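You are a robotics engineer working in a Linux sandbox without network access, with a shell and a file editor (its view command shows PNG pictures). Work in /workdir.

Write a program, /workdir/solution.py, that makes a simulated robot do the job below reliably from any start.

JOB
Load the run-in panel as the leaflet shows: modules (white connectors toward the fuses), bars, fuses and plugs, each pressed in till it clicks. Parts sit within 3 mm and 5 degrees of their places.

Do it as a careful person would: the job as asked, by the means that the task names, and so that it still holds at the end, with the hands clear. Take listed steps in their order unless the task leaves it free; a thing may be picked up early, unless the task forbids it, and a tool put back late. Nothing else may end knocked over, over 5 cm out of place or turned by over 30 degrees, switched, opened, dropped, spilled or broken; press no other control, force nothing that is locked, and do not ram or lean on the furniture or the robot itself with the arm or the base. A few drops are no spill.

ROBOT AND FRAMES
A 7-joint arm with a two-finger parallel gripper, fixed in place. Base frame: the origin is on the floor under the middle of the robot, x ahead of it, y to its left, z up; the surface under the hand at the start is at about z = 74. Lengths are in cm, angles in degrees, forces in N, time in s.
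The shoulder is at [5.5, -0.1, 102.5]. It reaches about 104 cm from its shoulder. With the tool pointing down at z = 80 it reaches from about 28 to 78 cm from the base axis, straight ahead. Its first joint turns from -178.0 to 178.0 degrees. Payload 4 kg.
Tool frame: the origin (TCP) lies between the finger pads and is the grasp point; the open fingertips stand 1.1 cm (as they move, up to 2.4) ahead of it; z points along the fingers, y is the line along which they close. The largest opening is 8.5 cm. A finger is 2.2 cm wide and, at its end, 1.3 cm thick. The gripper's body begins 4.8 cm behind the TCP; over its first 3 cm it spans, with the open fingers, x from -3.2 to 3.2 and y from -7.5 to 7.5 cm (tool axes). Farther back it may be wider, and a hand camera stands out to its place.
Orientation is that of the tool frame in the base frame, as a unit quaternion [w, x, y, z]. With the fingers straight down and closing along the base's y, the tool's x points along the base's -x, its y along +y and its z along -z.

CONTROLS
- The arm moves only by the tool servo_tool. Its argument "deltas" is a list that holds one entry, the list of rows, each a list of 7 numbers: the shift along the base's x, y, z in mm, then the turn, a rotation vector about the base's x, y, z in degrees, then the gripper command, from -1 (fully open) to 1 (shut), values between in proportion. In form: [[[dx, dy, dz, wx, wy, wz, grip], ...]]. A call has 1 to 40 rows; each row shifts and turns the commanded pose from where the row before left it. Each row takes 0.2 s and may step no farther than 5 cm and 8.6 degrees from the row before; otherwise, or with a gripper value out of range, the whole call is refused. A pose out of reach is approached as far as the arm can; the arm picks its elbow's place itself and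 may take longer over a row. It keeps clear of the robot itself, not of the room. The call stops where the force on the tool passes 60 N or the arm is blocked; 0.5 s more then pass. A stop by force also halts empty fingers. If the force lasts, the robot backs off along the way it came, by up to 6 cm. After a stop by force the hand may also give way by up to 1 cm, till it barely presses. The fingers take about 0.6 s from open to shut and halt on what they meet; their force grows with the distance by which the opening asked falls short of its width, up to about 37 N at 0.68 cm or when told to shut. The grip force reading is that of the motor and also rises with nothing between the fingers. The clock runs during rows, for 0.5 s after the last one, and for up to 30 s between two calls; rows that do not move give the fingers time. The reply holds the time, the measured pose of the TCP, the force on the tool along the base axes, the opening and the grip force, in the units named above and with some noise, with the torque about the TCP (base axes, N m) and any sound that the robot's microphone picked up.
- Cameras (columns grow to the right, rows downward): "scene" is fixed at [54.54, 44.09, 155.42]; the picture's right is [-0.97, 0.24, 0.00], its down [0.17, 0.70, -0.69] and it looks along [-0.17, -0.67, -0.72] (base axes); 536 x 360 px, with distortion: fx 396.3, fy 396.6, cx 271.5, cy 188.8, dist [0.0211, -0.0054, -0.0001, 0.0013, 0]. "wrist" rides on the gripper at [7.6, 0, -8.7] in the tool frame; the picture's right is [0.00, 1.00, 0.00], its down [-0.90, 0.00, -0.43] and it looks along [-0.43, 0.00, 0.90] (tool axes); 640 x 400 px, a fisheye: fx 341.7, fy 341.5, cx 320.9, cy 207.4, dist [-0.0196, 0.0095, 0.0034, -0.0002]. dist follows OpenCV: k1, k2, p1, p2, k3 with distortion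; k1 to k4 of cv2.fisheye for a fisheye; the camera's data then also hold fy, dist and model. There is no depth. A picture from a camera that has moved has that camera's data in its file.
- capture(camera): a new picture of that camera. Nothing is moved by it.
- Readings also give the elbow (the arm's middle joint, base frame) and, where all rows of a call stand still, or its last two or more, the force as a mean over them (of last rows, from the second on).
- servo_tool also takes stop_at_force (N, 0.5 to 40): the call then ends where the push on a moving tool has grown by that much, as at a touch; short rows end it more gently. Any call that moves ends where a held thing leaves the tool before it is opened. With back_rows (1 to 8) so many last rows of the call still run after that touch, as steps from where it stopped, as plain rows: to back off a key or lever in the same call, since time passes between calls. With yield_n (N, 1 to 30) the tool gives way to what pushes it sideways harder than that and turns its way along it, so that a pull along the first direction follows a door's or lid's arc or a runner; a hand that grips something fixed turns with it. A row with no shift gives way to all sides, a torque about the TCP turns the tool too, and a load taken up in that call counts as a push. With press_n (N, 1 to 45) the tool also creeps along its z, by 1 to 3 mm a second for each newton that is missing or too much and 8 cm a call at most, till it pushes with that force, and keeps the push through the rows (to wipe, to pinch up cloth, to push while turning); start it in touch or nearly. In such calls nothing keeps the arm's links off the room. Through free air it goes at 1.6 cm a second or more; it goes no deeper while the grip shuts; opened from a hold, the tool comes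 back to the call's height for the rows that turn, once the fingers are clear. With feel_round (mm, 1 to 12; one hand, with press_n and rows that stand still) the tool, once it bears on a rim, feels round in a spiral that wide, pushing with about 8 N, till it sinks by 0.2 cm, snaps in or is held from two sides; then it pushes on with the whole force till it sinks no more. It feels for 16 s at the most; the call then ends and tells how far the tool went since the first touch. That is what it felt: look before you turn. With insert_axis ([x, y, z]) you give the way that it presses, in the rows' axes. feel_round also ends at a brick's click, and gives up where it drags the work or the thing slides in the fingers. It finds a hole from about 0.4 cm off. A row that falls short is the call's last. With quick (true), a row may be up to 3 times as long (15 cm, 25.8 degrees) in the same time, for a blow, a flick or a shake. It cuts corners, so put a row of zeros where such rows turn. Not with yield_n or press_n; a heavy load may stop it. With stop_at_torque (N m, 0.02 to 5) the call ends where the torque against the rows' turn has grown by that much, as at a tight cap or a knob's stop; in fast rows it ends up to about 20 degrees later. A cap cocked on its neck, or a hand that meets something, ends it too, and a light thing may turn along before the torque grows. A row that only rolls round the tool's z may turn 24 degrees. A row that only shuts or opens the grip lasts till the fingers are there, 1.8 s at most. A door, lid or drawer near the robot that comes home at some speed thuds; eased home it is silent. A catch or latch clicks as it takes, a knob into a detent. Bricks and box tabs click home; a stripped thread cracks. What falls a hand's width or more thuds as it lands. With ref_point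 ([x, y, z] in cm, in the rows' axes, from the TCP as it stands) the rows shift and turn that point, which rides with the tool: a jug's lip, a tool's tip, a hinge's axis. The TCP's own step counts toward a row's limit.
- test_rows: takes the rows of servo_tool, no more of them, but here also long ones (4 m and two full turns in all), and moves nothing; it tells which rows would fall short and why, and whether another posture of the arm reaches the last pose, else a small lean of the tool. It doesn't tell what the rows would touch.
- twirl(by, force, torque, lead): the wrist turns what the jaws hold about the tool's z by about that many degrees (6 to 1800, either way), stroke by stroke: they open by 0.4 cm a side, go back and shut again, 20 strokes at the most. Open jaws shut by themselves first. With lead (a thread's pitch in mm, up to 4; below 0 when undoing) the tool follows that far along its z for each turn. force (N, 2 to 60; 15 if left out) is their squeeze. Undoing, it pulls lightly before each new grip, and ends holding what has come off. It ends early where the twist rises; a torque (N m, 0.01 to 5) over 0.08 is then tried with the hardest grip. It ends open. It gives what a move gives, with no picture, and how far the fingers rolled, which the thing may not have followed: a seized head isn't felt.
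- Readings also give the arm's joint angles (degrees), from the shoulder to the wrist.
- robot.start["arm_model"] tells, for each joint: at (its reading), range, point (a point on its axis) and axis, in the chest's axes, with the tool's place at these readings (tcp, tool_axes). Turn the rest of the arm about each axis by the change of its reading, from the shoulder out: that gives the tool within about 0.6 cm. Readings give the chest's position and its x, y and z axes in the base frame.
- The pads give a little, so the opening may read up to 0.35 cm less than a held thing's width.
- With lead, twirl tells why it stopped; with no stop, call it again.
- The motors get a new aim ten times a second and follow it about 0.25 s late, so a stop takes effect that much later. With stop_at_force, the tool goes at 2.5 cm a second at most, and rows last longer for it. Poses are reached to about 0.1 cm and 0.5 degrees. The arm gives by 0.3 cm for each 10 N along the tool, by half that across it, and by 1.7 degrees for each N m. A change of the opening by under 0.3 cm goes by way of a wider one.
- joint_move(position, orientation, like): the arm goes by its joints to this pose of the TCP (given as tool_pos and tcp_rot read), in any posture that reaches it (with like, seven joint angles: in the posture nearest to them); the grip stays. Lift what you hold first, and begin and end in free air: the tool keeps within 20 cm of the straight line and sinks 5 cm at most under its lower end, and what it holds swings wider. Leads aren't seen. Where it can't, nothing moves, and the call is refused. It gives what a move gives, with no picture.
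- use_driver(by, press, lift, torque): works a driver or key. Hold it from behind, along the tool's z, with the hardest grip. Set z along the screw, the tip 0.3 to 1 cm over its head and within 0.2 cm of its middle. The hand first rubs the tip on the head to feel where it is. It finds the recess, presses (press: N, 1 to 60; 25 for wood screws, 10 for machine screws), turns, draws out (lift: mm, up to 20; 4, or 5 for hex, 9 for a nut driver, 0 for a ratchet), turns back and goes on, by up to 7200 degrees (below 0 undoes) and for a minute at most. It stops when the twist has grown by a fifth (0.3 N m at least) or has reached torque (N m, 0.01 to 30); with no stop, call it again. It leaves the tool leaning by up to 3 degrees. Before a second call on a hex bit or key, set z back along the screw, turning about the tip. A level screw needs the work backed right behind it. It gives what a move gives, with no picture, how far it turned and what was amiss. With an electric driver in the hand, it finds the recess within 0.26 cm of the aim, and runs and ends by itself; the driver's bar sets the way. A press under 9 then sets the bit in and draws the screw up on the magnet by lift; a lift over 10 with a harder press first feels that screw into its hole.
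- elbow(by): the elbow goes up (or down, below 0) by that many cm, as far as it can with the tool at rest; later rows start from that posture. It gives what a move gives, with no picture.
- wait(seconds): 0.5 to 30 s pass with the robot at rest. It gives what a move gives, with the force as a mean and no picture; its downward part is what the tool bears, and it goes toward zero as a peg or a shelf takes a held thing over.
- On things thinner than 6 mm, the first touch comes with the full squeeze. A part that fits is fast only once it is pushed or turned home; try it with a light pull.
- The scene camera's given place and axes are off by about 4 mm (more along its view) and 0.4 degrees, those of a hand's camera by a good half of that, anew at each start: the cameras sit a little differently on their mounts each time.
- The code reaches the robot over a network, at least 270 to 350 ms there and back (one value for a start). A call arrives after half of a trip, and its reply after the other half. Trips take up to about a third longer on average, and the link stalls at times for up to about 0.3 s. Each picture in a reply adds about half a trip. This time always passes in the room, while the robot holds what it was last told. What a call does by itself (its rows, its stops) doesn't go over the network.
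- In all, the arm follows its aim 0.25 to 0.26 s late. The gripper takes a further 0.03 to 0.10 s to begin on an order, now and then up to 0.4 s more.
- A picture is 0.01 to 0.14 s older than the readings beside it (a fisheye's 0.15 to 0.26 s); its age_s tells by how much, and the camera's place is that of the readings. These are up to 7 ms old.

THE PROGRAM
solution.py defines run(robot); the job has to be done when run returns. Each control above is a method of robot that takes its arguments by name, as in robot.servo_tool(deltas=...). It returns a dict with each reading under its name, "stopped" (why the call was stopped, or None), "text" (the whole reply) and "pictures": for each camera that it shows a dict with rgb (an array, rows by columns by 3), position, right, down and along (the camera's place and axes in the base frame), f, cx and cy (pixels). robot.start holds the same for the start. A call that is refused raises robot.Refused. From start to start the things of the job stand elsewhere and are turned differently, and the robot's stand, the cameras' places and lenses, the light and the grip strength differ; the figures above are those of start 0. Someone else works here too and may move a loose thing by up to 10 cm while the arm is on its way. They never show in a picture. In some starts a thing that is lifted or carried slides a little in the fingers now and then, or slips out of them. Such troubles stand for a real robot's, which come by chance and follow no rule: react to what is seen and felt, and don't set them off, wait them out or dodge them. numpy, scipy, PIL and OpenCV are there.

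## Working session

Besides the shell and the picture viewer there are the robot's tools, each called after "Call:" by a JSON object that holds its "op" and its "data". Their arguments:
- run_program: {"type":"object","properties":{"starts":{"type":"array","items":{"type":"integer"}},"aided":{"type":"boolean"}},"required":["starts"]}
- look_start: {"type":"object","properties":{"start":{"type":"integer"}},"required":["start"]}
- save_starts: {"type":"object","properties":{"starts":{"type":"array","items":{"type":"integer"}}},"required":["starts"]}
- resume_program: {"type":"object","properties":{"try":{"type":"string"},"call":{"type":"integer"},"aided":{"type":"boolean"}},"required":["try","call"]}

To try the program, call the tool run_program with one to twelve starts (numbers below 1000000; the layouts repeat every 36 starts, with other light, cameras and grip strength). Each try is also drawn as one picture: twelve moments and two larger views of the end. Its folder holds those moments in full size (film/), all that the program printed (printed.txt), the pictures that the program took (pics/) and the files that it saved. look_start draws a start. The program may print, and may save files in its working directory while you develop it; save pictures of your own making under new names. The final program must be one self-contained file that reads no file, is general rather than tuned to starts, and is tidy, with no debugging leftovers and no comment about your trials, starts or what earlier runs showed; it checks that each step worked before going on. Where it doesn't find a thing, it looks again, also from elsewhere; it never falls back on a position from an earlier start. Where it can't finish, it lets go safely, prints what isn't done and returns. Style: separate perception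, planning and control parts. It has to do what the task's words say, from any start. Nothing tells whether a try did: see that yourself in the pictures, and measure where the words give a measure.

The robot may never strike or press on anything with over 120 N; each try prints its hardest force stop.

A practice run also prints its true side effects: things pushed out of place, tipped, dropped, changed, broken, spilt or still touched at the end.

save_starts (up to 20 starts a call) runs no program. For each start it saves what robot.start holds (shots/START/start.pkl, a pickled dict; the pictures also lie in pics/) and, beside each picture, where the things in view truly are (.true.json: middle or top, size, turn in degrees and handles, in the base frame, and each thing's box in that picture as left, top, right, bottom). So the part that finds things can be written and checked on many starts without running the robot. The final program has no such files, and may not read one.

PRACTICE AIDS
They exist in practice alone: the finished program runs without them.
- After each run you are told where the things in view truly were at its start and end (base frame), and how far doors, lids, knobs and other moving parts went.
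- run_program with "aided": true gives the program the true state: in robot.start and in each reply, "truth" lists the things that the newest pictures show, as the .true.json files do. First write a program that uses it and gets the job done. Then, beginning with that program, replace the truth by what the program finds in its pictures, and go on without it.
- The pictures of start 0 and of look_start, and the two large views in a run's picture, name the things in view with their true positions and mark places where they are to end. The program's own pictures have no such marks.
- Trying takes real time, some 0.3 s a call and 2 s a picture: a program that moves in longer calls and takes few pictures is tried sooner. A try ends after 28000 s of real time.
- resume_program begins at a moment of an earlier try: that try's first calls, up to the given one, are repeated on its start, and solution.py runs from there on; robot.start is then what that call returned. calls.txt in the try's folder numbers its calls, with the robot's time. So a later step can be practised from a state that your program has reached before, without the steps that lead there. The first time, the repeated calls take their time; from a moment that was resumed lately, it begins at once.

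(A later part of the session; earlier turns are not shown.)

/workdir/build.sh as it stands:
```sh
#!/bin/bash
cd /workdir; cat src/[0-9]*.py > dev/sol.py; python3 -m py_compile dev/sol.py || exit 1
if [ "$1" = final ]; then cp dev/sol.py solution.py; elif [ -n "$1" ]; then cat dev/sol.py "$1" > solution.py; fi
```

```bash
cd /workdir; cat src/60_parts.py src/65_world.py src/70_reach.py src/80_arm.py src/90_job.py
```

```text
# =============================================================================
# Perception: the loose parts
# =============================================================================

class Part:
    """A part as last seen.  `pose` is None while it is lost, `seat` is set once it is home."""

    def __init__(self, kind, colour):
        self.kind, self.colour, self.shape = kind, colour, kind.shape(colour)
        self.name = kind.name if kind is BAR else f"{colour} {kind.name}"
        self.pose = self.seat = None

    def centre(self):
        return carry(self.pose, self.shape.centre)


def behind(shape, pose):
    """A function that tells which points a thing hides from a view."""
    def hidden(view, points):
        rays = unit(points - view.eye) @ pose[:3, :3]
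        return cast(shape.boxes, carry(inverse(pose), view.eye), rays)[0] < length(points - view.eye)

    return hidden


class Likeness:
    """Scores poses of a part near a point by how well its painted faces cover that paint in some views."""

    def __init__(self, part, views, middle):
        points, normals, paints = part.shape.patches(min(0.7, 0.2 * part.shape.radius))
        self.points = np.float32(np.c_[points, np.ones(len(points))].T)
        self.normals, self.colourless = np.float32(unit(normals).T), part.colour in COLOURLESS
        own = paints == part.colour
        self.weights = np.float32(length(normals) * np.where(own, 1, -0.5) / length(normals[own]).sum() * 4)
        self.middle, self.layers, reach, cell = middle, [], part.shape.radius + 3, 0.1
        steps = np.arange(-reach, reach, cell)
        for view in views:
            axes = upended(unit(view.eye - middle))
            places = middle + lattice(steps, steps, [0])[:, [1, 0, 2]] @ axes
            pixels = view.project(places)
            layer = np.float32(view.evidence(part.colour, pixels) * view.shows(pixels)).reshape(len(steps), -1)
            # A pinhole camera that takes a point's offset from the middle to a place in the layer.
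            distance = length(view.eye - middle)
            camera = np.array([[distance, 0, -reach], [0, distance, -reach], [0, 0, -cell]]) @ axes
            self.layers.append((layer, np.c_[camera, distance * np.array([reach, reach, cell])], axes[2]))

    def __call__(self, poses):
        poses, score = np.float32(shifted(poses, -self.middle)), 0
        # Only the upper faces of a colourless part outshine the bench.
        weights = self.weights * (poses[:, 2, :3] @ self.normals > 0.6) if self.colourless else self.weights
        for layer, camera, toward in self.layers:
            column, row, depth = np.swapaxes(np.float32(camera) @ poses, 0, 1) @ self.points
            facing = np.maximum(np.float32(toward) @ poses[:, :3, :3] @ self.normals, 0)
            score = score + dot(facing * weights, cv2.remap(layer, column / depth, row / depth, cv2.INTER_LINEAR))
        return score / len(self.layers)


def turned(poses, rotations, pivot):
    """Poses turned in the base frame about a point of the thing."""
    point = poses[..., :3, :3] @ pivot + poses[..., :3, 3]
    rotation = rotations @ poses[..., :3, :3]
    return pose_of(rotation, point - rotation @ pivot)


def climb(score, poses, shape, sizes):
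    """Moves each pose uphill on a score, in steps of these sizes."""
    moves = np.vstack([np.zeros(6), np.eye(6), -np.eye(6)])
    for size in sizes:
        rotations = turn(moves[:, 3:] * np.degrees(size / shape.radius))
        trials = shifted(turned(poses[:, None], rotations, shape.centre), size * moves[:, :3])
        scores = score(trials.reshape(-1, 4, 4)).reshape(len(poses), -1)
        poses = trials[np.arange(len(poses)), scores.argmax(1)]
    return poses, scores.max(1)


def guesses(part, seed, views, terrain):
    """A few poses near a seed, in different attitudes, that would explain the part's colour in the views."""
    shape, cloud = part.shape, part.shape.outline
    likeness = Likeness(part, views, seed[:3, 3])

    def score(poses):
        return likeness(poses) - 0.1 * np.minimum(np.abs(terrain.room(poses, cloud, 0)), 2)

    found = []
    yaws = np.array([0, 180]) if part.kind is BAR else np.arange(0, 360, 20)
    for up in part.kind.rests:
        rotations = seed[:3, :3] @ turn(Z * yaws[:, None]) @ upended(up)
        poses = pose_of(rotations, seed[:3, 3] - rotations @ shape.boxes[0].mean(0))
        poses = shifted(poses, -Z * np.minimum(terrain.room(poses, cloud, 0).max(), 3))
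        poses, scores = climb(score, poses, shape, (0.6, 0.4, 0.3))
        best = np.argmax(scores)
        opposite = np.argmax(scores - 9 * (np.abs((yaws - yaws[best]) % 360 - 180) > 45))
        found += [poses[best], poses[opposite]]
    poses, scores = climb(score, np.array(found), shape, (0.5, 0.5, 0.4, 0.3, 0.3, 0.2, 0.2, 0.1, 0.1))
    order = np.argsort(-scores)
    return poses[order], scores[order]


def at_rest(part, pose, terrain):
    """The pose made exact where the part lies on level ground in one of its attitudes, else None."""
    up = pose[2, :3]
    rests = np.vstack([part.kind.rests, part.kind.rests * [-1, -1, 1]] if part.kind.symmetric else [part.kind.rests])
    rest = rests[np.argmax(rests @ up)]
    level = turned(pose, upended(pose[:3, :3] @ rest), part.shape.centre)
    cloud = carry(level, part.shape.surface(0.2))
    ground = terrain.under(cloud)
    sink = (cloud[:, 2] - ground).min()
    lowest = cloud[:, 2] < cloud[:, 2].min() + 0.06
    if angle_between(rest, up) > 9 or abs(sink) > 0.25 or np.mean((cloud[:, 2] - ground)[lowest] < sink + 0.1) < 0.8:
        return None
    return shifted(level, -Z * sink)


def refine(part, pose, views, terrain, reach=0.5):
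    """A pose fitted to the part's edges, and the share of them that the views bear out."""
    shape, hidden = part.shape, terrain.hides
    pose = fit(shape, pose, views, [0.5] * 3 + [8] * 3, reach, hidden)
    share = support(shape, pose, views, hidden)
    level = at_rest(part, pose, terrain)
    if level is not None:
        level = fit(shape, level, views, (0.5, 0.5, 0.01, 0.2, 0.2, 8), 0.15, hidden, np.eye(3))
        level_share = support(shape, level, views, hidden) + 0.04
        if level_share > share:
            return level, level_share
    return pose, share


def identify(part, seed, views, terrain):
    """The best pose of a part near a seed, and how well the views bear it out."""
    poses, scores = guesses(part, seed, views, terrain)
    best = None, 0
    for pose, score in list(zip(poses, scores))[:5]:
        if score > max(0.06, 0.6 * scores[0]):
            best = max(best, refine(part, pose, views, terrain), key=lambda fitted: fitted[1])
    return best


def seeds(part, plan, views, hidden, taken):
    """Rough poses where the views show a part's colour, outside the cells that are taken; the best first."""
    values = np.where(taken, -1, plan.mean(views, part.colour, hidden))
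    if part.kind is BAR:
        def pattern(points):
            along, across = np.abs(points[:, :2]).T
            return ((along > 2.3) & (along < 11.7)) * (1.0 * (across < 0.6) - 1.0 * ((across > 0.85) & (across < 1.45)))\
                - 1.5 * ((along < 1.9) & (across < 0.5))

        return plan.matches(values, pattern, 12.5, np.arange(0, 180, 3), 0.12)
    blurred = cv2.GaussianBlur(np.nan_to_num(values, nan=-1), (0, 0), 0.35 * part.shape.radius / plan.cell)
    return (pose_of(None, plan.points[cell]) for cell in plan.peaks(blurred, 1.2 * part.shape.radius, -0.85))


class World:
    """Where things are, as far as the pictures have shown."""

    SURE, LIKELY = 0.55, 0.36

    def __init__(self, panel, racks, leaflet, shoulder):
        self.panel, self.bench = panel, shifted(panel, -Z * BOARD_HEIGHT)
        self.leaflet, self.racks = leaflet, racks
        self.ground = bare_terrain(panel, shoulder).plus([(LEAFLET, leaflet)] + racks)
        self.parts = [Part(kind, colour) for kind, colours in STEPS for colour in colours]

    def placed(self, without=()):
        return [(part.shape, part.pose) for part in self.parts if part.pose is not None and part not in without]

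    def terrain(self, without=()):
        return self.ground.plus(self.placed(without))

    def _taken(self, points, colour):
        """Which points lie on something known to have this colour, or where no part can be."""
        foot = carry(inverse(self.leaflet @ pose_of(turn(-X * LEAFLET_LEAN))), points)
        taken = (np.abs(foot[..., 0]) < LEAFLET.high[0] + 0.3) & (foot[..., 1] > -0.5)
        local = carry(inverse(self.panel), points)
        taken |= covers(PANEL.boxes[np.array(PANEL.paints) == "label"], local, 0.3)
        for part in self.parts:
            if part.pose is not None and (part.colour == colour or colour in COLOURLESS):
                cloud = carry(part.pose, part.shape.surface(0.5))
                near = np.linalg.norm((points - part.centre())[..., :2], axis=-1) < part.shape.radius + 1
                taken[near] |= cKDTree(cloud[:, :2]).query(points[near][:, :2])[0] < 0.5
        return taken

    def _is_known(self, part, pose):
        """Whether a part at this pose would take up the room of another one."""
        cloud = carry(pose, part.shape.surface(0.5))
        return any(np.mean(shape.depth(carry(inverse(other), cloud)) > -0.05) > 0.15
                   for shape, other in self.placed([part]))

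    def search(self, views, centre=None, reach=0):
        """Looks for all lost parts in the views, on the whole bench or within reach of a point."""
        xs, ys = BENCH_X, (BENCH_Y[0], 40)
        if centre is not None:
            x, y, _ = carry(inverse(self.bench), centre)
            xs, ys = (x - reach, x + reach), (y - reach, y + reach)
        for colour in ("metal", "green", "blue", "red", "yellow", "pink", "orange", "purple", "white"):
            lost = [part for part in self.parts if part.colour == colour and part.pose is None]
            if lost:
                self._search_colour(lost, views, Plan(self.bench, xs, ys, 0.25))

    def _search_colour(self, lost, views, plan):
        model = lost[0]
        plan.points[..., 2] = self.ground.under(plan.points) + model.kind.lying
        terrain, doubtful = self.terrain(), []
        found = seeds(model, plan, views, behind(LEAFLET, self.leaflet), self._taken(plan.points, model.colour))
        for seed in itertools.islice(found, len(lost) + 6):
            if not lost:
                return
            if not self._taken(seed[None, :3, 3], model.colour)[0]:
                pose, share = identify(model, seed, sharpest(views, seed[:3, 3], 3), terrain)
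                if share > self.SURE and not self._is_known(lost[-1], pose):
                    lost.pop().pose = pose
                elif share > self.LIKELY:
                    doubtful.append((share, pose))
        for _, pose in sorted(doubtful, key=lambda fitted: -fitted[0]):
            if lost and not self._is_known(lost[-1], pose):
                lost.pop().pose = pose


# =============================================================================
# Planning: what the arm can reach, and where there is room
# =============================================================================

FAR = 500


class Kinematics:
    """The arm as a shoulder, an elbow and a wrist, whose elbow may swivel about the line between them."""

    SWIVELS = np.arange(-75.0, 76, 15)
    AMPLE = 20.0

    def __init__(self, start):
        model = start["arm_model"]
        points = np.array(model["point"] + [model["tcp"]]) + start["chest position"]
        self.shoulder = np.array([*points[0, :2], points[1, 2]])
        self.upper, self.fore, self.hand = np.linalg.norm(np.diff(points[1::2], axis=0), axis=1)
        self.limits = np.array(model["range"])

    def forward(self, joints):
        """The tool's poses at rows of joint angles."""
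        angles = joints * [1, 1, -1, 1, -1, 1, -1] + [0, 0, 0, 0, 0, 0, 180]
        upper = Rotation.from_euler("ZY", angles[:, :2], degrees=True).as_matrix()
        fore = upper @ Rotation.from_euler("ZY", angles[:, 2:4], degrees=True).as_matrix()
        tool = fore @ Rotation.from_euler("ZYZ", angles[:, 4:], degrees=True).as_matrix()
        return pose_of(tool, self.shoulder + self.upper * upper[..., 2] + self.fore * fore[..., 2]
                       + self.hand * tool[..., 2])

    def postures(self, poses):
        """Joint angles for each pose, swivel and side of the wrist, and the degrees that each has to spare."""
        wrist = (poses[:, :3, 3] - self.hand * poses[:, :3, 2] - self.shoulder)[:, None]
        cosine = ((wrist ** 2).sum(-1) - self.upper ** 2 - self.fore ** 2) / (2 * self.upper * self.fore)
        bend = np.arccos(np.clip(cosine, -1, 1))
        line = unit(wrist)
        above = unit(Z - line * line[..., 2:])
        swivel = np.radians(self.SWIVELS)[:, None]
        outward = np.cos(swivel) * above + np.sin(swivel) * np.cross(line, above)
        rise = np.arctan2(self.fore * np.sin(bend), self.upper + self.fore * np.cos(bend))[..., None]
        upper = np.cos(rise) * line + np.sin(rise) * outward
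        fore, hinge = unit(wrist - self.upper * upper), np.cross(outward, line)
        side = np.where(np.cross(Z, upper + 1e-9)[..., None, :] @ hinge[..., None] < 0, -1, 1)[..., 0, 0]
        q1, q2 = np.arctan2(side * upper[..., 1], side * upper[..., 0]), side * np.arccos(upper[..., 2])
        level = np.stack([-np.sin(q1), np.cos(q1), 0 * q1], -1)
        q3 = -np.arctan2((np.cross(level, hinge) * upper).sum(-1), (level * hinge).sum(-1))
        rest = np.stack([np.cross(hinge, fore), hinge, fore], -2) @ (poses[:, None, :3, :3] * [-1, -1, 1])
        joints = np.degrees(np.concatenate([
            np.stack([q1, q2, q3, bend + 0 * q1, -np.arctan2(flip * rest[..., 1, 2], flip * rest[..., 0, 2]),
                      flip * np.arccos(np.clip(rest[..., 2, 2], -1, 1)),
                      -np.arctan2(flip * rest[..., 2, 1], -flip * rest[..., 2, 0])], -1) for flip in (1, -1)], 1))
        slack = np.minimum(joints - self.limits[:, 0], self.limits[:, 1] - joints).min(-1)
        # An elbow or a wrist that is nearly straight can't follow a straight line.
        return joints, np.minimum(slack, np.minimum(joints[..., 3] - 14, np.abs(joints[..., 5]) - 10))

    def solve(self, *path):
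        """Per row of poses: joint angles for the first of the path from which the arm can follow it, and their strain.

        The strain is 0 for an easy posture, 1 close to a limit and infinite out of reach.
        """
        joints, slack = self.postures(path[0])
        for poses in path[1:]:
            later, spare = self.postures(poses)
            slack = np.where(np.abs(later - joints).max(-1) < 60, np.minimum(slack, spare), -1)
        strain = ((1 - np.minimum(slack / self.AMPLE, 1)) ** 2 + 0.3 * (np.tile(self.SWIVELS, 2) / 75) ** 2
                  + 0.3 * (joints[..., 4] / 180) ** 2)
        strain[slack < 2] = np.inf
        best = np.arange(len(joints)), strain.argmin(1)
        return joints[best], strain[best]


class Terrain:
    """The height of whatever stands at each spot of the bench and around it."""

    CELL = 0.1
    CORNER, CELLS = np.array([-80.0, -70.0]), (1700, 1400)

    def __init__(self, bench, heights=None):
        self.bench = bench
        self.heights = np.full(self.CELLS, bench[2, 3], np.float32) if heights is None else heights.copy()
        self.widened = {0: (self.heights, 1)}

    def _cells(self, points):
        axes = self.bench[:2, :2].T / self.CELL
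        origin = axes @ self.bench[:2, 3] + self.CORNER / self.CELL
        return tuple(np.clip(a * points[..., 0] + b * points[..., 1] - start, 0, count - 1).astype(np.int32)
                     for (a, b), start, count in zip(axes, origin, self.CELLS))

    def plus(self, things):
        """A terrain with these things, as (shape, pose), on it too."""
        terrain = Terrain(self.bench, self.heights)
        for shape, pose in things:
            points = carry(pose, shape.surface(0.07))
            np.maximum.at(terrain.heights, self._cells(points), points[:, 2].astype(np.float32))
        return terrain

    def walled(self, walls):
        """A terrain with these blocks, as (x0, x1, y0, y1, height) in the bench's frame, on it too."""
        terrain = Terrain(self.bench, self.heights)
        for *spans, height in walls:
            x0, x1, y0, y1 = np.clip((np.array(spans) - self.CORNER.repeat(2)) / self.CELL, 0, 1e4).astype(int)
            part = terrain.heights[x0:x1, y0:y1]
            np.maximum(part, self.bench[2, 3] + height, out=part)
        return terrain

    def under(self, points, margin=0.0):
        """The greatest height within a margin of each point."""
        if margin not in self.widened:
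            coarse = 1 if margin < 0.75 else 4
            blocks = cv2.dilate(self.heights, np.ones((coarse, coarse), np.uint8), anchor=(0, 0))[::coarse, ::coarse]
            width = 2 * round(margin / self.CELL / coarse - 0.01) + 1
            disc = cv2.getStructuringElement(cv2.MORPH_ELLIPSE, (width, width))
            self.widened[margin] = cv2.dilate(np.ascontiguousarray(blocks), disc), coarse
        heights, coarse = self.widened[margin]
        rows, columns = self._cells(points)
        return heights.take(rows // coarse * heights.shape[1] + columns // coarse)

    def hides(self, view, points):
        """Whether something stands between each point and a view's camera."""
        way = points[:, None] + unit(view.eye - points)[:, None] * np.geomspace(0.4, 12, 14)[:, None]
        return (way[..., 2] < self.under(way) - 0.1).any(1)

    def room(self, poses, cloud, margin):
        """Per pose: the least height of a cloud's points over everything within a margin of them."""
        batches = np.array_split(poses, 1 + len(poses) * len(cloud) // 500_000)
        placed = (carry(batch, cloud) for batch in batches)
        return np.concatenate([(points[..., 2] - self.under(points, margin)).min(-1) for points in placed])


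def bare_terrain(panel, shoulder):
    """The bench with the panel on it, the wall behind it and the robot's own column."""
    bench = shifted(panel, -Z * BOARD_HEIGHT)
    x, y, _ = carry(inverse(bench), shoulder)
    return Terrain(bench).plus([(PANEL, panel)]).walled([(-FAR, FAR, BENCH_Y[1], FAR, FAR),
                                                         (x - 5.5, x + 5.5, y - 5.5, y + 5.5, 35)])


def wary_terrain(terrain):
    """A terrain that leaves room for parts not yet seen, and for the leaflet wherever it stands."""
    return terrain.walled([(-FAR, FAR, -FAR, FAR, 6)]
                          + [(-28, 34, y, FAR, min(27, 1.6 * (y - 14))) for y in range(16, 34, 2)])


def hand_cloud(gap, step):
    return Shape(finger_boxes(gap) + PALM_BOXES + WRIST_BOXES, 9).surface(step)


class Router:
    """Finds places to look from, and ways for the hand through free air."""

    def __init__(self, kinematics, camera):
        self.kinematics, self.camera = kinematics, camera
        self.hand = np.vstack([hand_cloud(FULL_GAP, 2.5), Shape(finger_boxes(2), 9).surface(2.5)])

    def viewpoints(self, terrain, joints, target, distance, along=-Z, right=None):
        """Tool poses, with joint angles, whose camera looks at the target; the best first.

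        The camera should look `along` a direction and have the picture's `right` near the one asked for.
        """
        leans = np.vstack([np.zeros(3)] + [lean * turn(Z * np.arange(0, 360, 30)[:, None])[:, 0] for lean in (12, 25, 40, 55)])
        axes = (turn(leans)[:, None] @ DOWN @ turn(Z * np.arange(0, 360, 20)[:, None])).reshape(-1, 3, 3)
        poses = pose_of(axes, target - distance * axes[:, :, 2]) @ inverse(self.camera)
        postures, strain = self.kinematics.solve(poses)
        cost = 3 * strain + angle_between(axes[:, :, 2], along) / 20 + np.abs(postures - joints).max(1) / 120
        if right is not None:
            cost += angle_between(axes[:, :, 0], right) / 50
        order = np.argsort(cost)[:min(250, np.isfinite(cost).sum())]
        order = order[terrain.room(poses[order], self.hand, 3.0) > 1.5] if len(order) else order
        return [(poses[i], postures[i]) for i in order]

    def is_clear(self, terrain, start, end, cloud):
        """Whether the hand, and what it holds, stays clear as the joints go from one posture to another."""
        poses = self.kinematics.forward(np.linspace(start, end, 3 + int(np.abs(end - start).max() / 2)))
        room = terrain.room(poses, cloud, 3.0)
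        rise = np.minimum(np.arange(len(poses)), np.arange(len(poses))[::-1]) * 0.15
        return (room > np.minimum(2.5, min(room[0], room[-1]) - 0.3 + rise)).all()

    def routes(self, terrain, pose, joints, goal, posture, load=np.zeros((0, 3))):
        """Ways to a goal as lists of (pose, joint angles), from the most direct to the highest."""
        cloud = np.vstack([self.hand, load])
        hub = pose_of(DOWN @ turn(Z * (90 - heading(self.kinematics.shoulder - terrain.bench[:3, 3]))),
                      terrain.bench[:3, 3] + Z * 30)
        for lifts, via in itertools.chain(((pair, []) for pair in ((0, 0), (5, 0), (0, 5), (5, 5), (12, 12), (22, 22))),
                                          ((pair, [hub]) for pair in ((0, 0), (5, 5), (12, 12), (22, 22)))):
            stops = ([shifted(pose, Z * lifts[0])] if lifts[0] else []) + via
            stops += [shifted(goal, Z * lifts[1])] if lifts[1] else []
            route, last = [], joints
            for stop in stops:
                options, slack = (part[0] for part in self.kinematics.postures(stop[None]))
                like = posture if lifts[1] and stop is stops[-1] else last
                nearest = np.argmin(np.abs(options - like).sum(1) + 1e4 * (slack < 0))
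                last = options[nearest]
                route.append((stop, last) if slack[nearest] >= 0 else None)
            route.append((goal, posture))
            if None not in route:
                path = [joints] + [angles for _, angles in route]
                if all(self.is_clear(terrain, a, b, cloud) for a, b in zip(path, path[1:])):
                    yield route


# =============================================================================
# Control: the arm
# =============================================================================

class Arm:
    """Sends moves to the robot and keeps its latest readings."""

    def __init__(self, robot):
        self.robot, self.grip, self.sounds = robot, -1.0, []
        self._note(robot.start)

    def _note(self, reply):
        w, x, y, z = reply["tcp_rot"]
        self.pose = pose_of(Rotation.from_quat([x, y, z, w]).as_matrix(), reply["tool_pos"])
        self.joints, self.force = np.array(reply["joint angles"]), np.array(reply["contact_force"])
        self.gap, self.stopped = reply["finger_gap"], reply["stopped"]
        self.sounds += re.findall(r"snap|click|pop|thud", " ".join(re.findall(r"heard:.*", reply["text"])))

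    def _servo(self, rows, **options):
        rows = [[float(value) for value in (*row, self.grip)] for row in rows]
        for first in range(0, len(rows), 40):
            self._note(self.robot.servo_tool(deltas=[rows[first:first + 40]], **options))
            if self.stopped:
                return False
        return True

    def jump(self, pose, joints):
        """Goes to a pose by the joints; tells whether it got there."""
        x, y, z, w = Rotation.from_matrix(pose[:3, :3]).as_quat()
        try:
            self._note(self.robot.joint_move(position=pose[:3, 3].tolist(), like=joints.tolist(),
                                             orientation=[float(value) for value in (w, x, y, z)]))
        except self.robot.Refused:
            return False
        return not self.stopped

    def shift(self, shift, rotvec=(0, 0, 0), step=2.5, **options):
        """Moves in a straight line, by `step` cm a row; tells whether nothing stopped it."""
        count = int(max(np.linalg.norm(shift) / step, np.linalg.norm(rotvec) / 6)) + 1
        return self._servo([np.r_[np.multiply(shift, 10), rotvec] / count] * count, **options)

    def glide(self, pose, **options):
        return self.shift(pose[:3, 3] - self.pose[:3, 3], rotvec_of(pose[:3, :3] @ self.pose[:3, :3].T), **options)

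    def open_to(self, gap):
        self.grip = float(np.clip(1 - gap / 4.26, -1, 1))
        self._servo([np.zeros(6)])

    def photo(self, camera, mount=None):
        picture = self.robot.capture(camera=camera)["pictures"][camera]
        return View(picture, self.pose, self.gap, mount) if camera == "wrist" else View(picture)


# =============================================================================
# Control: the job
# =============================================================================

class Trouble(Exception):
    """A step didn't work."""


class Scout:
    """Moves the hand through free air and gathers what its camera shows."""

    def __init__(self, robot):
        self.arm, self.kinematics = Arm(robot), Kinematics(robot.start)
        pictures = robot.start["pictures"]
        self.first = [View(pictures["wrist"], self.arm.pose), View(pictures["scene"])]
        self.router = Router(self.kinematics, inverse(self.arm.pose) @ self.first[0].given)
        self.mount = np.eye(4)
        self.terrain = Terrain(pose_of(None, Z * BENCH_HEIGHT)).walled([(-FAR, FAR, -FAR, FAR, 22)])

    def travel(self, goal, posture, load=np.zeros((0, 3))):
        for tried in range(4):
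            routes = self.router.routes(self.terrain, self.arm.pose, self.arm.joints, goal, posture, load)
            route = next(itertools.islice(routes, tried, None), None)
            if route is None:
                break
            if all(self.arm.jump(*stop) for stop in route):
                return True
        return False

    def photo(self):
        return self.arm.photo("wrist", self.mount)

    def look(self, target, distance, along=-Z, right=None):
        """A list with a view of the target, or an empty one where the hand can't get there."""
        for pose, posture in self.router.viewpoints(self.terrain, self.arm.joints, target, distance, along, right)[:16:4]:
            if self.travel(pose, posture):
                return [self.photo()]
        return []

    def find_panel(self):
        """The panel's rough pose, from the first pictures or else from a look around."""
        plan = Plan(pose_of(None, Z * (BENCH_HEIGHT + BOARD_HEIGHT)), (-30, 100), (-100, 100), 0.8)
        views = self.first
        for bearing in (0, -45, 45, -90, 90, None):
            panel = find_panel(views, plan, np.arange(0, 360, 5))
            if panel is not None:
                return panel
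            if bearing is not None:
                views = views + self.look(turn(Z * bearing) @ (45 * X) + Z * BENCH_HEIGHT, 48)
        raise Trouble("the panel wasn't found")

    def measure_panel(self, panel):
        """The panel's exact pose and the views that gave it; calibrates the hand's camera on the way."""
        views = []
        for side in (Y, X, -Y, -X):
            along, right = panel[:3, :3] @ unit(0.45 * side - Z), panel[:3, :3] @ np.cross(side, Z)
            views += self.look(carry(panel, PANEL.centre) - 3 * panel[:3, :3] @ side, 25, along, right)
        panel = find_panel(views, Plan(panel, (-28, 28), (-28, 28), 0.25), np.r_[-8:9, 176:185:4])
        if panel is None or len(views) < 3:
            raise Trouble("the panel wasn't seen well enough")
        panel, self.mount = calibrate(panel, views)
        return panel, views

    def survey(self, panel, spots=SURVEY_SPOTS):
        """Views of the whole bench."""
        return [view for x, y in spots
                for view in self.look(carry(panel, [x, y, -BOARD_HEIGHT]), 33, right=None)]
```

```bash
cd /workdir; cat dev/rec.py dev/replay.py dev/x_survey.py dev/dv.py dev/ds.py dev/t7.py dev/mont.py; ls runs
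```

```text
"""Recording proxy: logs every call and reply, and saves views with the tool pose."""
import pickle,time,numpy as np
class Rec:
    def __init__(s,robot):
        s.r=robot; s.start=robot.start; s.Refused=robot.Refused; s.n=0; s.log=open('log.txt','a'); s.pk=open('rec.pkl','ab'); s.t0=time.time(); s.truth=robot.start.get('truth')
        pickle.dump(('start',{},robot.start),s.pk); s.pk.flush()
    def say(s,*a): print(*a,file=s.log,flush=True)
    def __getattr__(s,name):
        def call(**kw):
            s.n+=1
            try: r=getattr(s.r,name)(**kw)
            except s.Refused as e:
                s.say(f'#{s.n} {name} REFUSED {str(e)[:200]}'); pickle.dump((name,kw,str(e)),s.pk); s.pk.flush(); raise
            pickle.dump((name,kw,r),s.pk); s.pk.flush()
            if r.get('truth'): s.truth=r['truth']
            if name=='capture': s.say(f'#{s.n} capture {kw["camera"]} real={time.time()-s.t0:.0f}')
            else:
                extra=[l[:90] for l in r['text'].split('\n') if not l.startswith(('t:','tool_pos','tcp_rot','contact_f','torque','finger_','joint','elbow','chest'))]
                o={k:v for k,v in kw.items() if k not in('deltas','position','orientation','like')}
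                d=np.sum(kw['deltas'][0],0)[:3].round(1).tolist() if 'deltas' in kw else np.round(np.array(r['joint angles'])-kw['like']).astype(int).tolist() if 'like' in kw else ''
                s.say(f"#{s.n} {name[:5]} {d} {o or ''} t={r['t']} p={r['tool_pos']} F={r['contact_force']} gap={r['finger_gap']}",np.round(r['joint angles']).astype(int).tolist() if name=='joint_move' else '',extra or '')
            return r
        return call
def records(path):
    f=open(path,'rb')
    while True:
        try: yield pickle.load(f)
        except EOFError: return
"""Runs solution.py offline against a recorded run (replies in order)."""
import sys,os,importlib.util,time; sys.path.insert(0,'/workdir/dev')
from rec import records
class Fake:
    class Refused(Exception): pass
        s.it=records(path); s.start=next(s.it)[2]
    def __getattr__(s,name):
        def call(**kw):
            n,k,r=next(s.it)
            while n!=name: n,k,r=next(s.it)
            if isinstance(r,str): raise s.Refused(r)
            return r
        return call
if __name__=='__main__':
    f=Fake(os.path.abspath(sys.argv[1])+'/rec.pkl'); sys.path.insert(0,'/workdir'); import solution
    os.makedirs('/tmp/rp',exist_ok=True); os.chdir('/tmp/rp'); os.system('rm -f log.txt rec.pkl')
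    t=time.time()
    try: solution.run(f)
    except StopIteration: print('end of record')
    import resource; print(time.time()-t,resource.getrusage(0).ru_maxrss/1e3,'MB')
import sys; sys.path.insert(0,'/workdir/dev')
from rec import Rec
def run(robot):
    robot=Rec(robot); sc=Scout(robot)
    panel=sc.find_panel()
    sc.terrain=wary_terrain(bare_terrain(panel,sc.kinematics.shoulder))
    panel,views=sc.measure_panel(panel)
    robot.say('panel',panel[:3,3].round(2),rotvec_of(panel[:3,:3]).round(2),'mount',sc.mount[:3,3].round(2),rotvec_of(sc.mount[:3,:3]).round(2),support(PANEL,panel,views))
    views+=sc.survey(panel)
    print(len(views),''.join(c[0] for k,c,p in read_labels(panel,views)))
import sys,json,glob,pickle,time; sys.path.insert(0,'/workdir/dev')
import numpy as np, cv2
from sol import *
from lib import tile
from PIL import Image
np.set_printoptions(suppress=True,precision=3,linewidth=200)
CAM_AXES=np.array([[0,1,0],[-.9025,0,-.4307],[-.4307,0,.9025]]).T
def lv(png,gap=8.5,mount=None):
    p=json.load(open(png[:-4]+'.json')); p['rgb']=np.array(Image.open(png).convert('RGB'))
    v=View(p,None,gap,mount)
    if 'wrist' in png: v.tool=v.given@inverse(pose_of(CAM_AXES,[7.57,0,-8.72]))
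    return v
def draw(v,items,centre=None,size=8,n=300):
    """items: (shape,pose[,colour])"""
    if centre is None: centre=carry(items[0][1],items[0][0].centre)
    z=unit(centre-v.eye); D=np.linalg.norm(centre-v.eye); x=unit(np.cross(v.pose[:3,1],z)); y=np.cross(z,x)
    g=(np.arange(n)+.5)/n*size-size/2
    im=lookup(v.rgb,v.project(centre+g[None,:,None]*x+g[:,None,None]*y),cv2.INTER_CUBIC).copy()
    for it in items:
        sh,pose=it[:2]; pts=carry(pose,Edges(sh,pose,v).points); d=pts-v.eye; k=D/(d@z)
        q=np.round(np.stack([d@x*k,d@y*k],1)/size*n+n/2-.5).astype(int); q=q[(q>=0).all(1)&(q<n-1).all(1)]
        for a,b in ((0,0),(0,1),(1,0)): im[q[:,1]+a,q[:,0]+b]=it[2] if len(it)>2 else (0,255,255)
    return im
def label(im,t): cv2.putText(im,t,(2,12),0,.42,(255,255,0),1); return im
from dv import *
from rec import records
import os
def pose_r(r):
    w,x,y,z=r['tcp_rot']; return pose_of(Rotation.from_quat([x,y,z,w]).as_matrix(),r['tool_pos'])
def views_of(run,mount=None):
    vs=[]; truth={}
    for n,k,r in records(run+'/rec.pkl'):
        if isinstance(r,str): continue
        if n=='start': start=r
        if 'tool_pos' in r: last=r
        if n=='capture' and k['camera']=='wrist': vs.append(View(r['pictures']['wrist'],pose_r(last),last['finger_gap'],mount))
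        for t in r.get('truth') or []: truth[(t['name'],tuple(t['centre']))]=t
    return start,vs,list(truth.values())
SURV={int(d.split('start')[1]):d for d in sorted(glob.glob('/workdir/runs/00[7-9]_start*')+glob.glob('/workdir/runs/010_start*'))}
def data(s):
    run=SURV[s]; c=run+'/cal.pkl'
    start,vs,truth=views_of(run)
    if not os.path.exists(c):
        P=find_panel(vs[:4],Plan(pose_of(None,Z*75.42),(0,80),(-70,60),.4),np.r_[225,270]); P,M=calibrate(P,vs); pickle.dump((P,M),open(c,'wb'))
    P,M=pickle.load(open(c,'rb'))
    for v in vs: v.remount(M)
    if not truth: truth=json.load(open(f'/workdir/shots/{s}/pics/000_scene.true.json'))['things']
    return start,P,vs,truth
NAME={'plug-in module':'module','hold-down bar':'bar','fuse':'fuse','supply link':'plug','loopback plug':'plug'}
def world(s,parts=True):
    st,P,vs,tr=data(s); f=SURV[s]+'/fix.pkl'
    if not os.path.exists(f):
        B=shifted(P,-Z*1.4); pickle.dump(([(RACKS.index(a),b) for a,b in find_racks(B,vs)],find_leaflet(B,vs+[View(st['pictures']['scene'])])),open(f,'wb'))
    R,L=pickle.load(open(f,'rb')); K=Kinematics(st)
    W=World(P,[(RACKS[i],p) for i,p in R],L,K.shoulder)
    if parts:
        for p,q in zip(W.parts,pickle.load(open(SURV[s]+'/parts.pkl','rb'))): p.pose=q
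    return st,W,vs,tr
def compare(p,tr):
    c=p.centre(); ts=[t for t in tr if NAME.get(t['name'])==p.kind.name]
    t=min(ts,key=lambda t:np.linalg.norm(t['centre']-c)); d=c-t['centre']; tilt=angle_between(p.pose[:3,2],Z)
    m=360 if p.kind is MODULE else 180
    dy=(heading(p.pose[:3,0])-t['yaw']+m/2)%m-m/2 if t['tilt']<50 else (heading(p.pose[:3,1])-90-t['yaw']+90)%180-90
    return d,dy,tilt-t['tilt'],t
from ds import *
import sol
ims=[]; sh=[]
orig=sol.identify
def spy(part,seed,views,terrain):
    r=orig(part,seed,views,terrain); log.append((part.colour,r[0],r[1],seed)); return r
sol.identify=spy
for s in map(int,sys.argv[2:]):
    st,W,vs,tr=world(s,False); log=[]; t=time.time(); W.search(vs); o=f'{s} {time.time()-t:.0f}s '
    pickle.dump([p.pose for p in W.parts],open(SURV[s]+'/parts.pkl','wb'))
    for p in W.parts:
        if p.pose is None: o+=f'\n   LOST {p.name} '+str([round(float(l[2]),2) for l in log if l[0]==p.colour]); continue
        d,dy,dt,T=compare(p,tr); share=[l[2] for l in log if l[1] is p.pose][0]; sh.append((p.kind.name,share))
        if np.abs(d).max()>.25 or abs(dy)>5 or abs(dt)>6 or share<.42:
            o+=f'\n   {p.name} d={d.round(2)} yaw {dy:.0f} tilt {dt:+.0f} (true {T["tilt"]}) share {share:.2f}'
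            ims+=[label(draw(v,[(p.shape,p.pose)],size=2*p.shape.radius+2,n=190),f'{s} {p.name}') for v in sharpest(vs,p.centre(),2)]
    o+='\n   rejected '+' '.join(f'{l[0]}:{l[2]:.2f}' for l in log if not any(l[1] is p.pose for p in W.parts))
    print(o,flush=True)
for k in ('module','bar','fuse','plug'): print(k,np.percentile([x for n,x in sh if n==k],[0,10,50,100]).round(2))
if ims: tile(ims[:50],10,sys.argv[1])
import sys
from PIL import Image, ImageDraw
def mont(files,out,cols=2,scale=1.,crop=None):
    ims=[Image.open(f).convert('RGB') for f in files]
    if crop: ims=[i.crop(crop) for i in ims]
    ims=[i.resize((int(i.width*scale),int(i.height*scale)),Image.LANCZOS) for i in ims]
    w=max(i.width for i in ims); h=max(i.height for i in ims)
    c=Image.new('RGB',(w*cols,h*((len(ims)+cols-1)//cols)))
    for k,(i,f) in enumerate(zip(ims,files)):
        ImageDraw.Draw(i).text((3,3),f.split('/')[-1][:-4],fill='yellow'); c.paste(i,((k%cols)*w,(k//cols)*h))
    c.save(out)
if __name__=='__main__':
    out,cols,scale=sys.argv[1:4]; mont(sys.argv[4:],out,int(cols),float(scale))
003_start0
004_start0
005_start0
006_start0
007_start0
007_start1
007_start3
008_start10
008_start11
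008_start12
008_start13
008_start14
008_start2
008_start4
008_start5
008_start6
008_start7
008_start8
008_start9
```

View /workdir/start0/pics/000_scene.png

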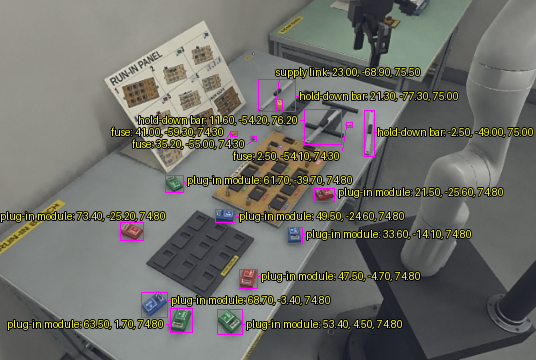

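```bash
cd /workdir; ./build.sh dev/x_survey.py; ls -la v/a.png v/b.png; du -sh runs; df -h . | tail -1
```

```text
-rw-r--r-- 1 agent agent 1343932 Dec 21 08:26 v/a.png
-rw-r--r-- 1 agent agent 1309771 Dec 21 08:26 v/b.png
324M	runs
/dev/vda        252G  1.8G   80G   3% /
```

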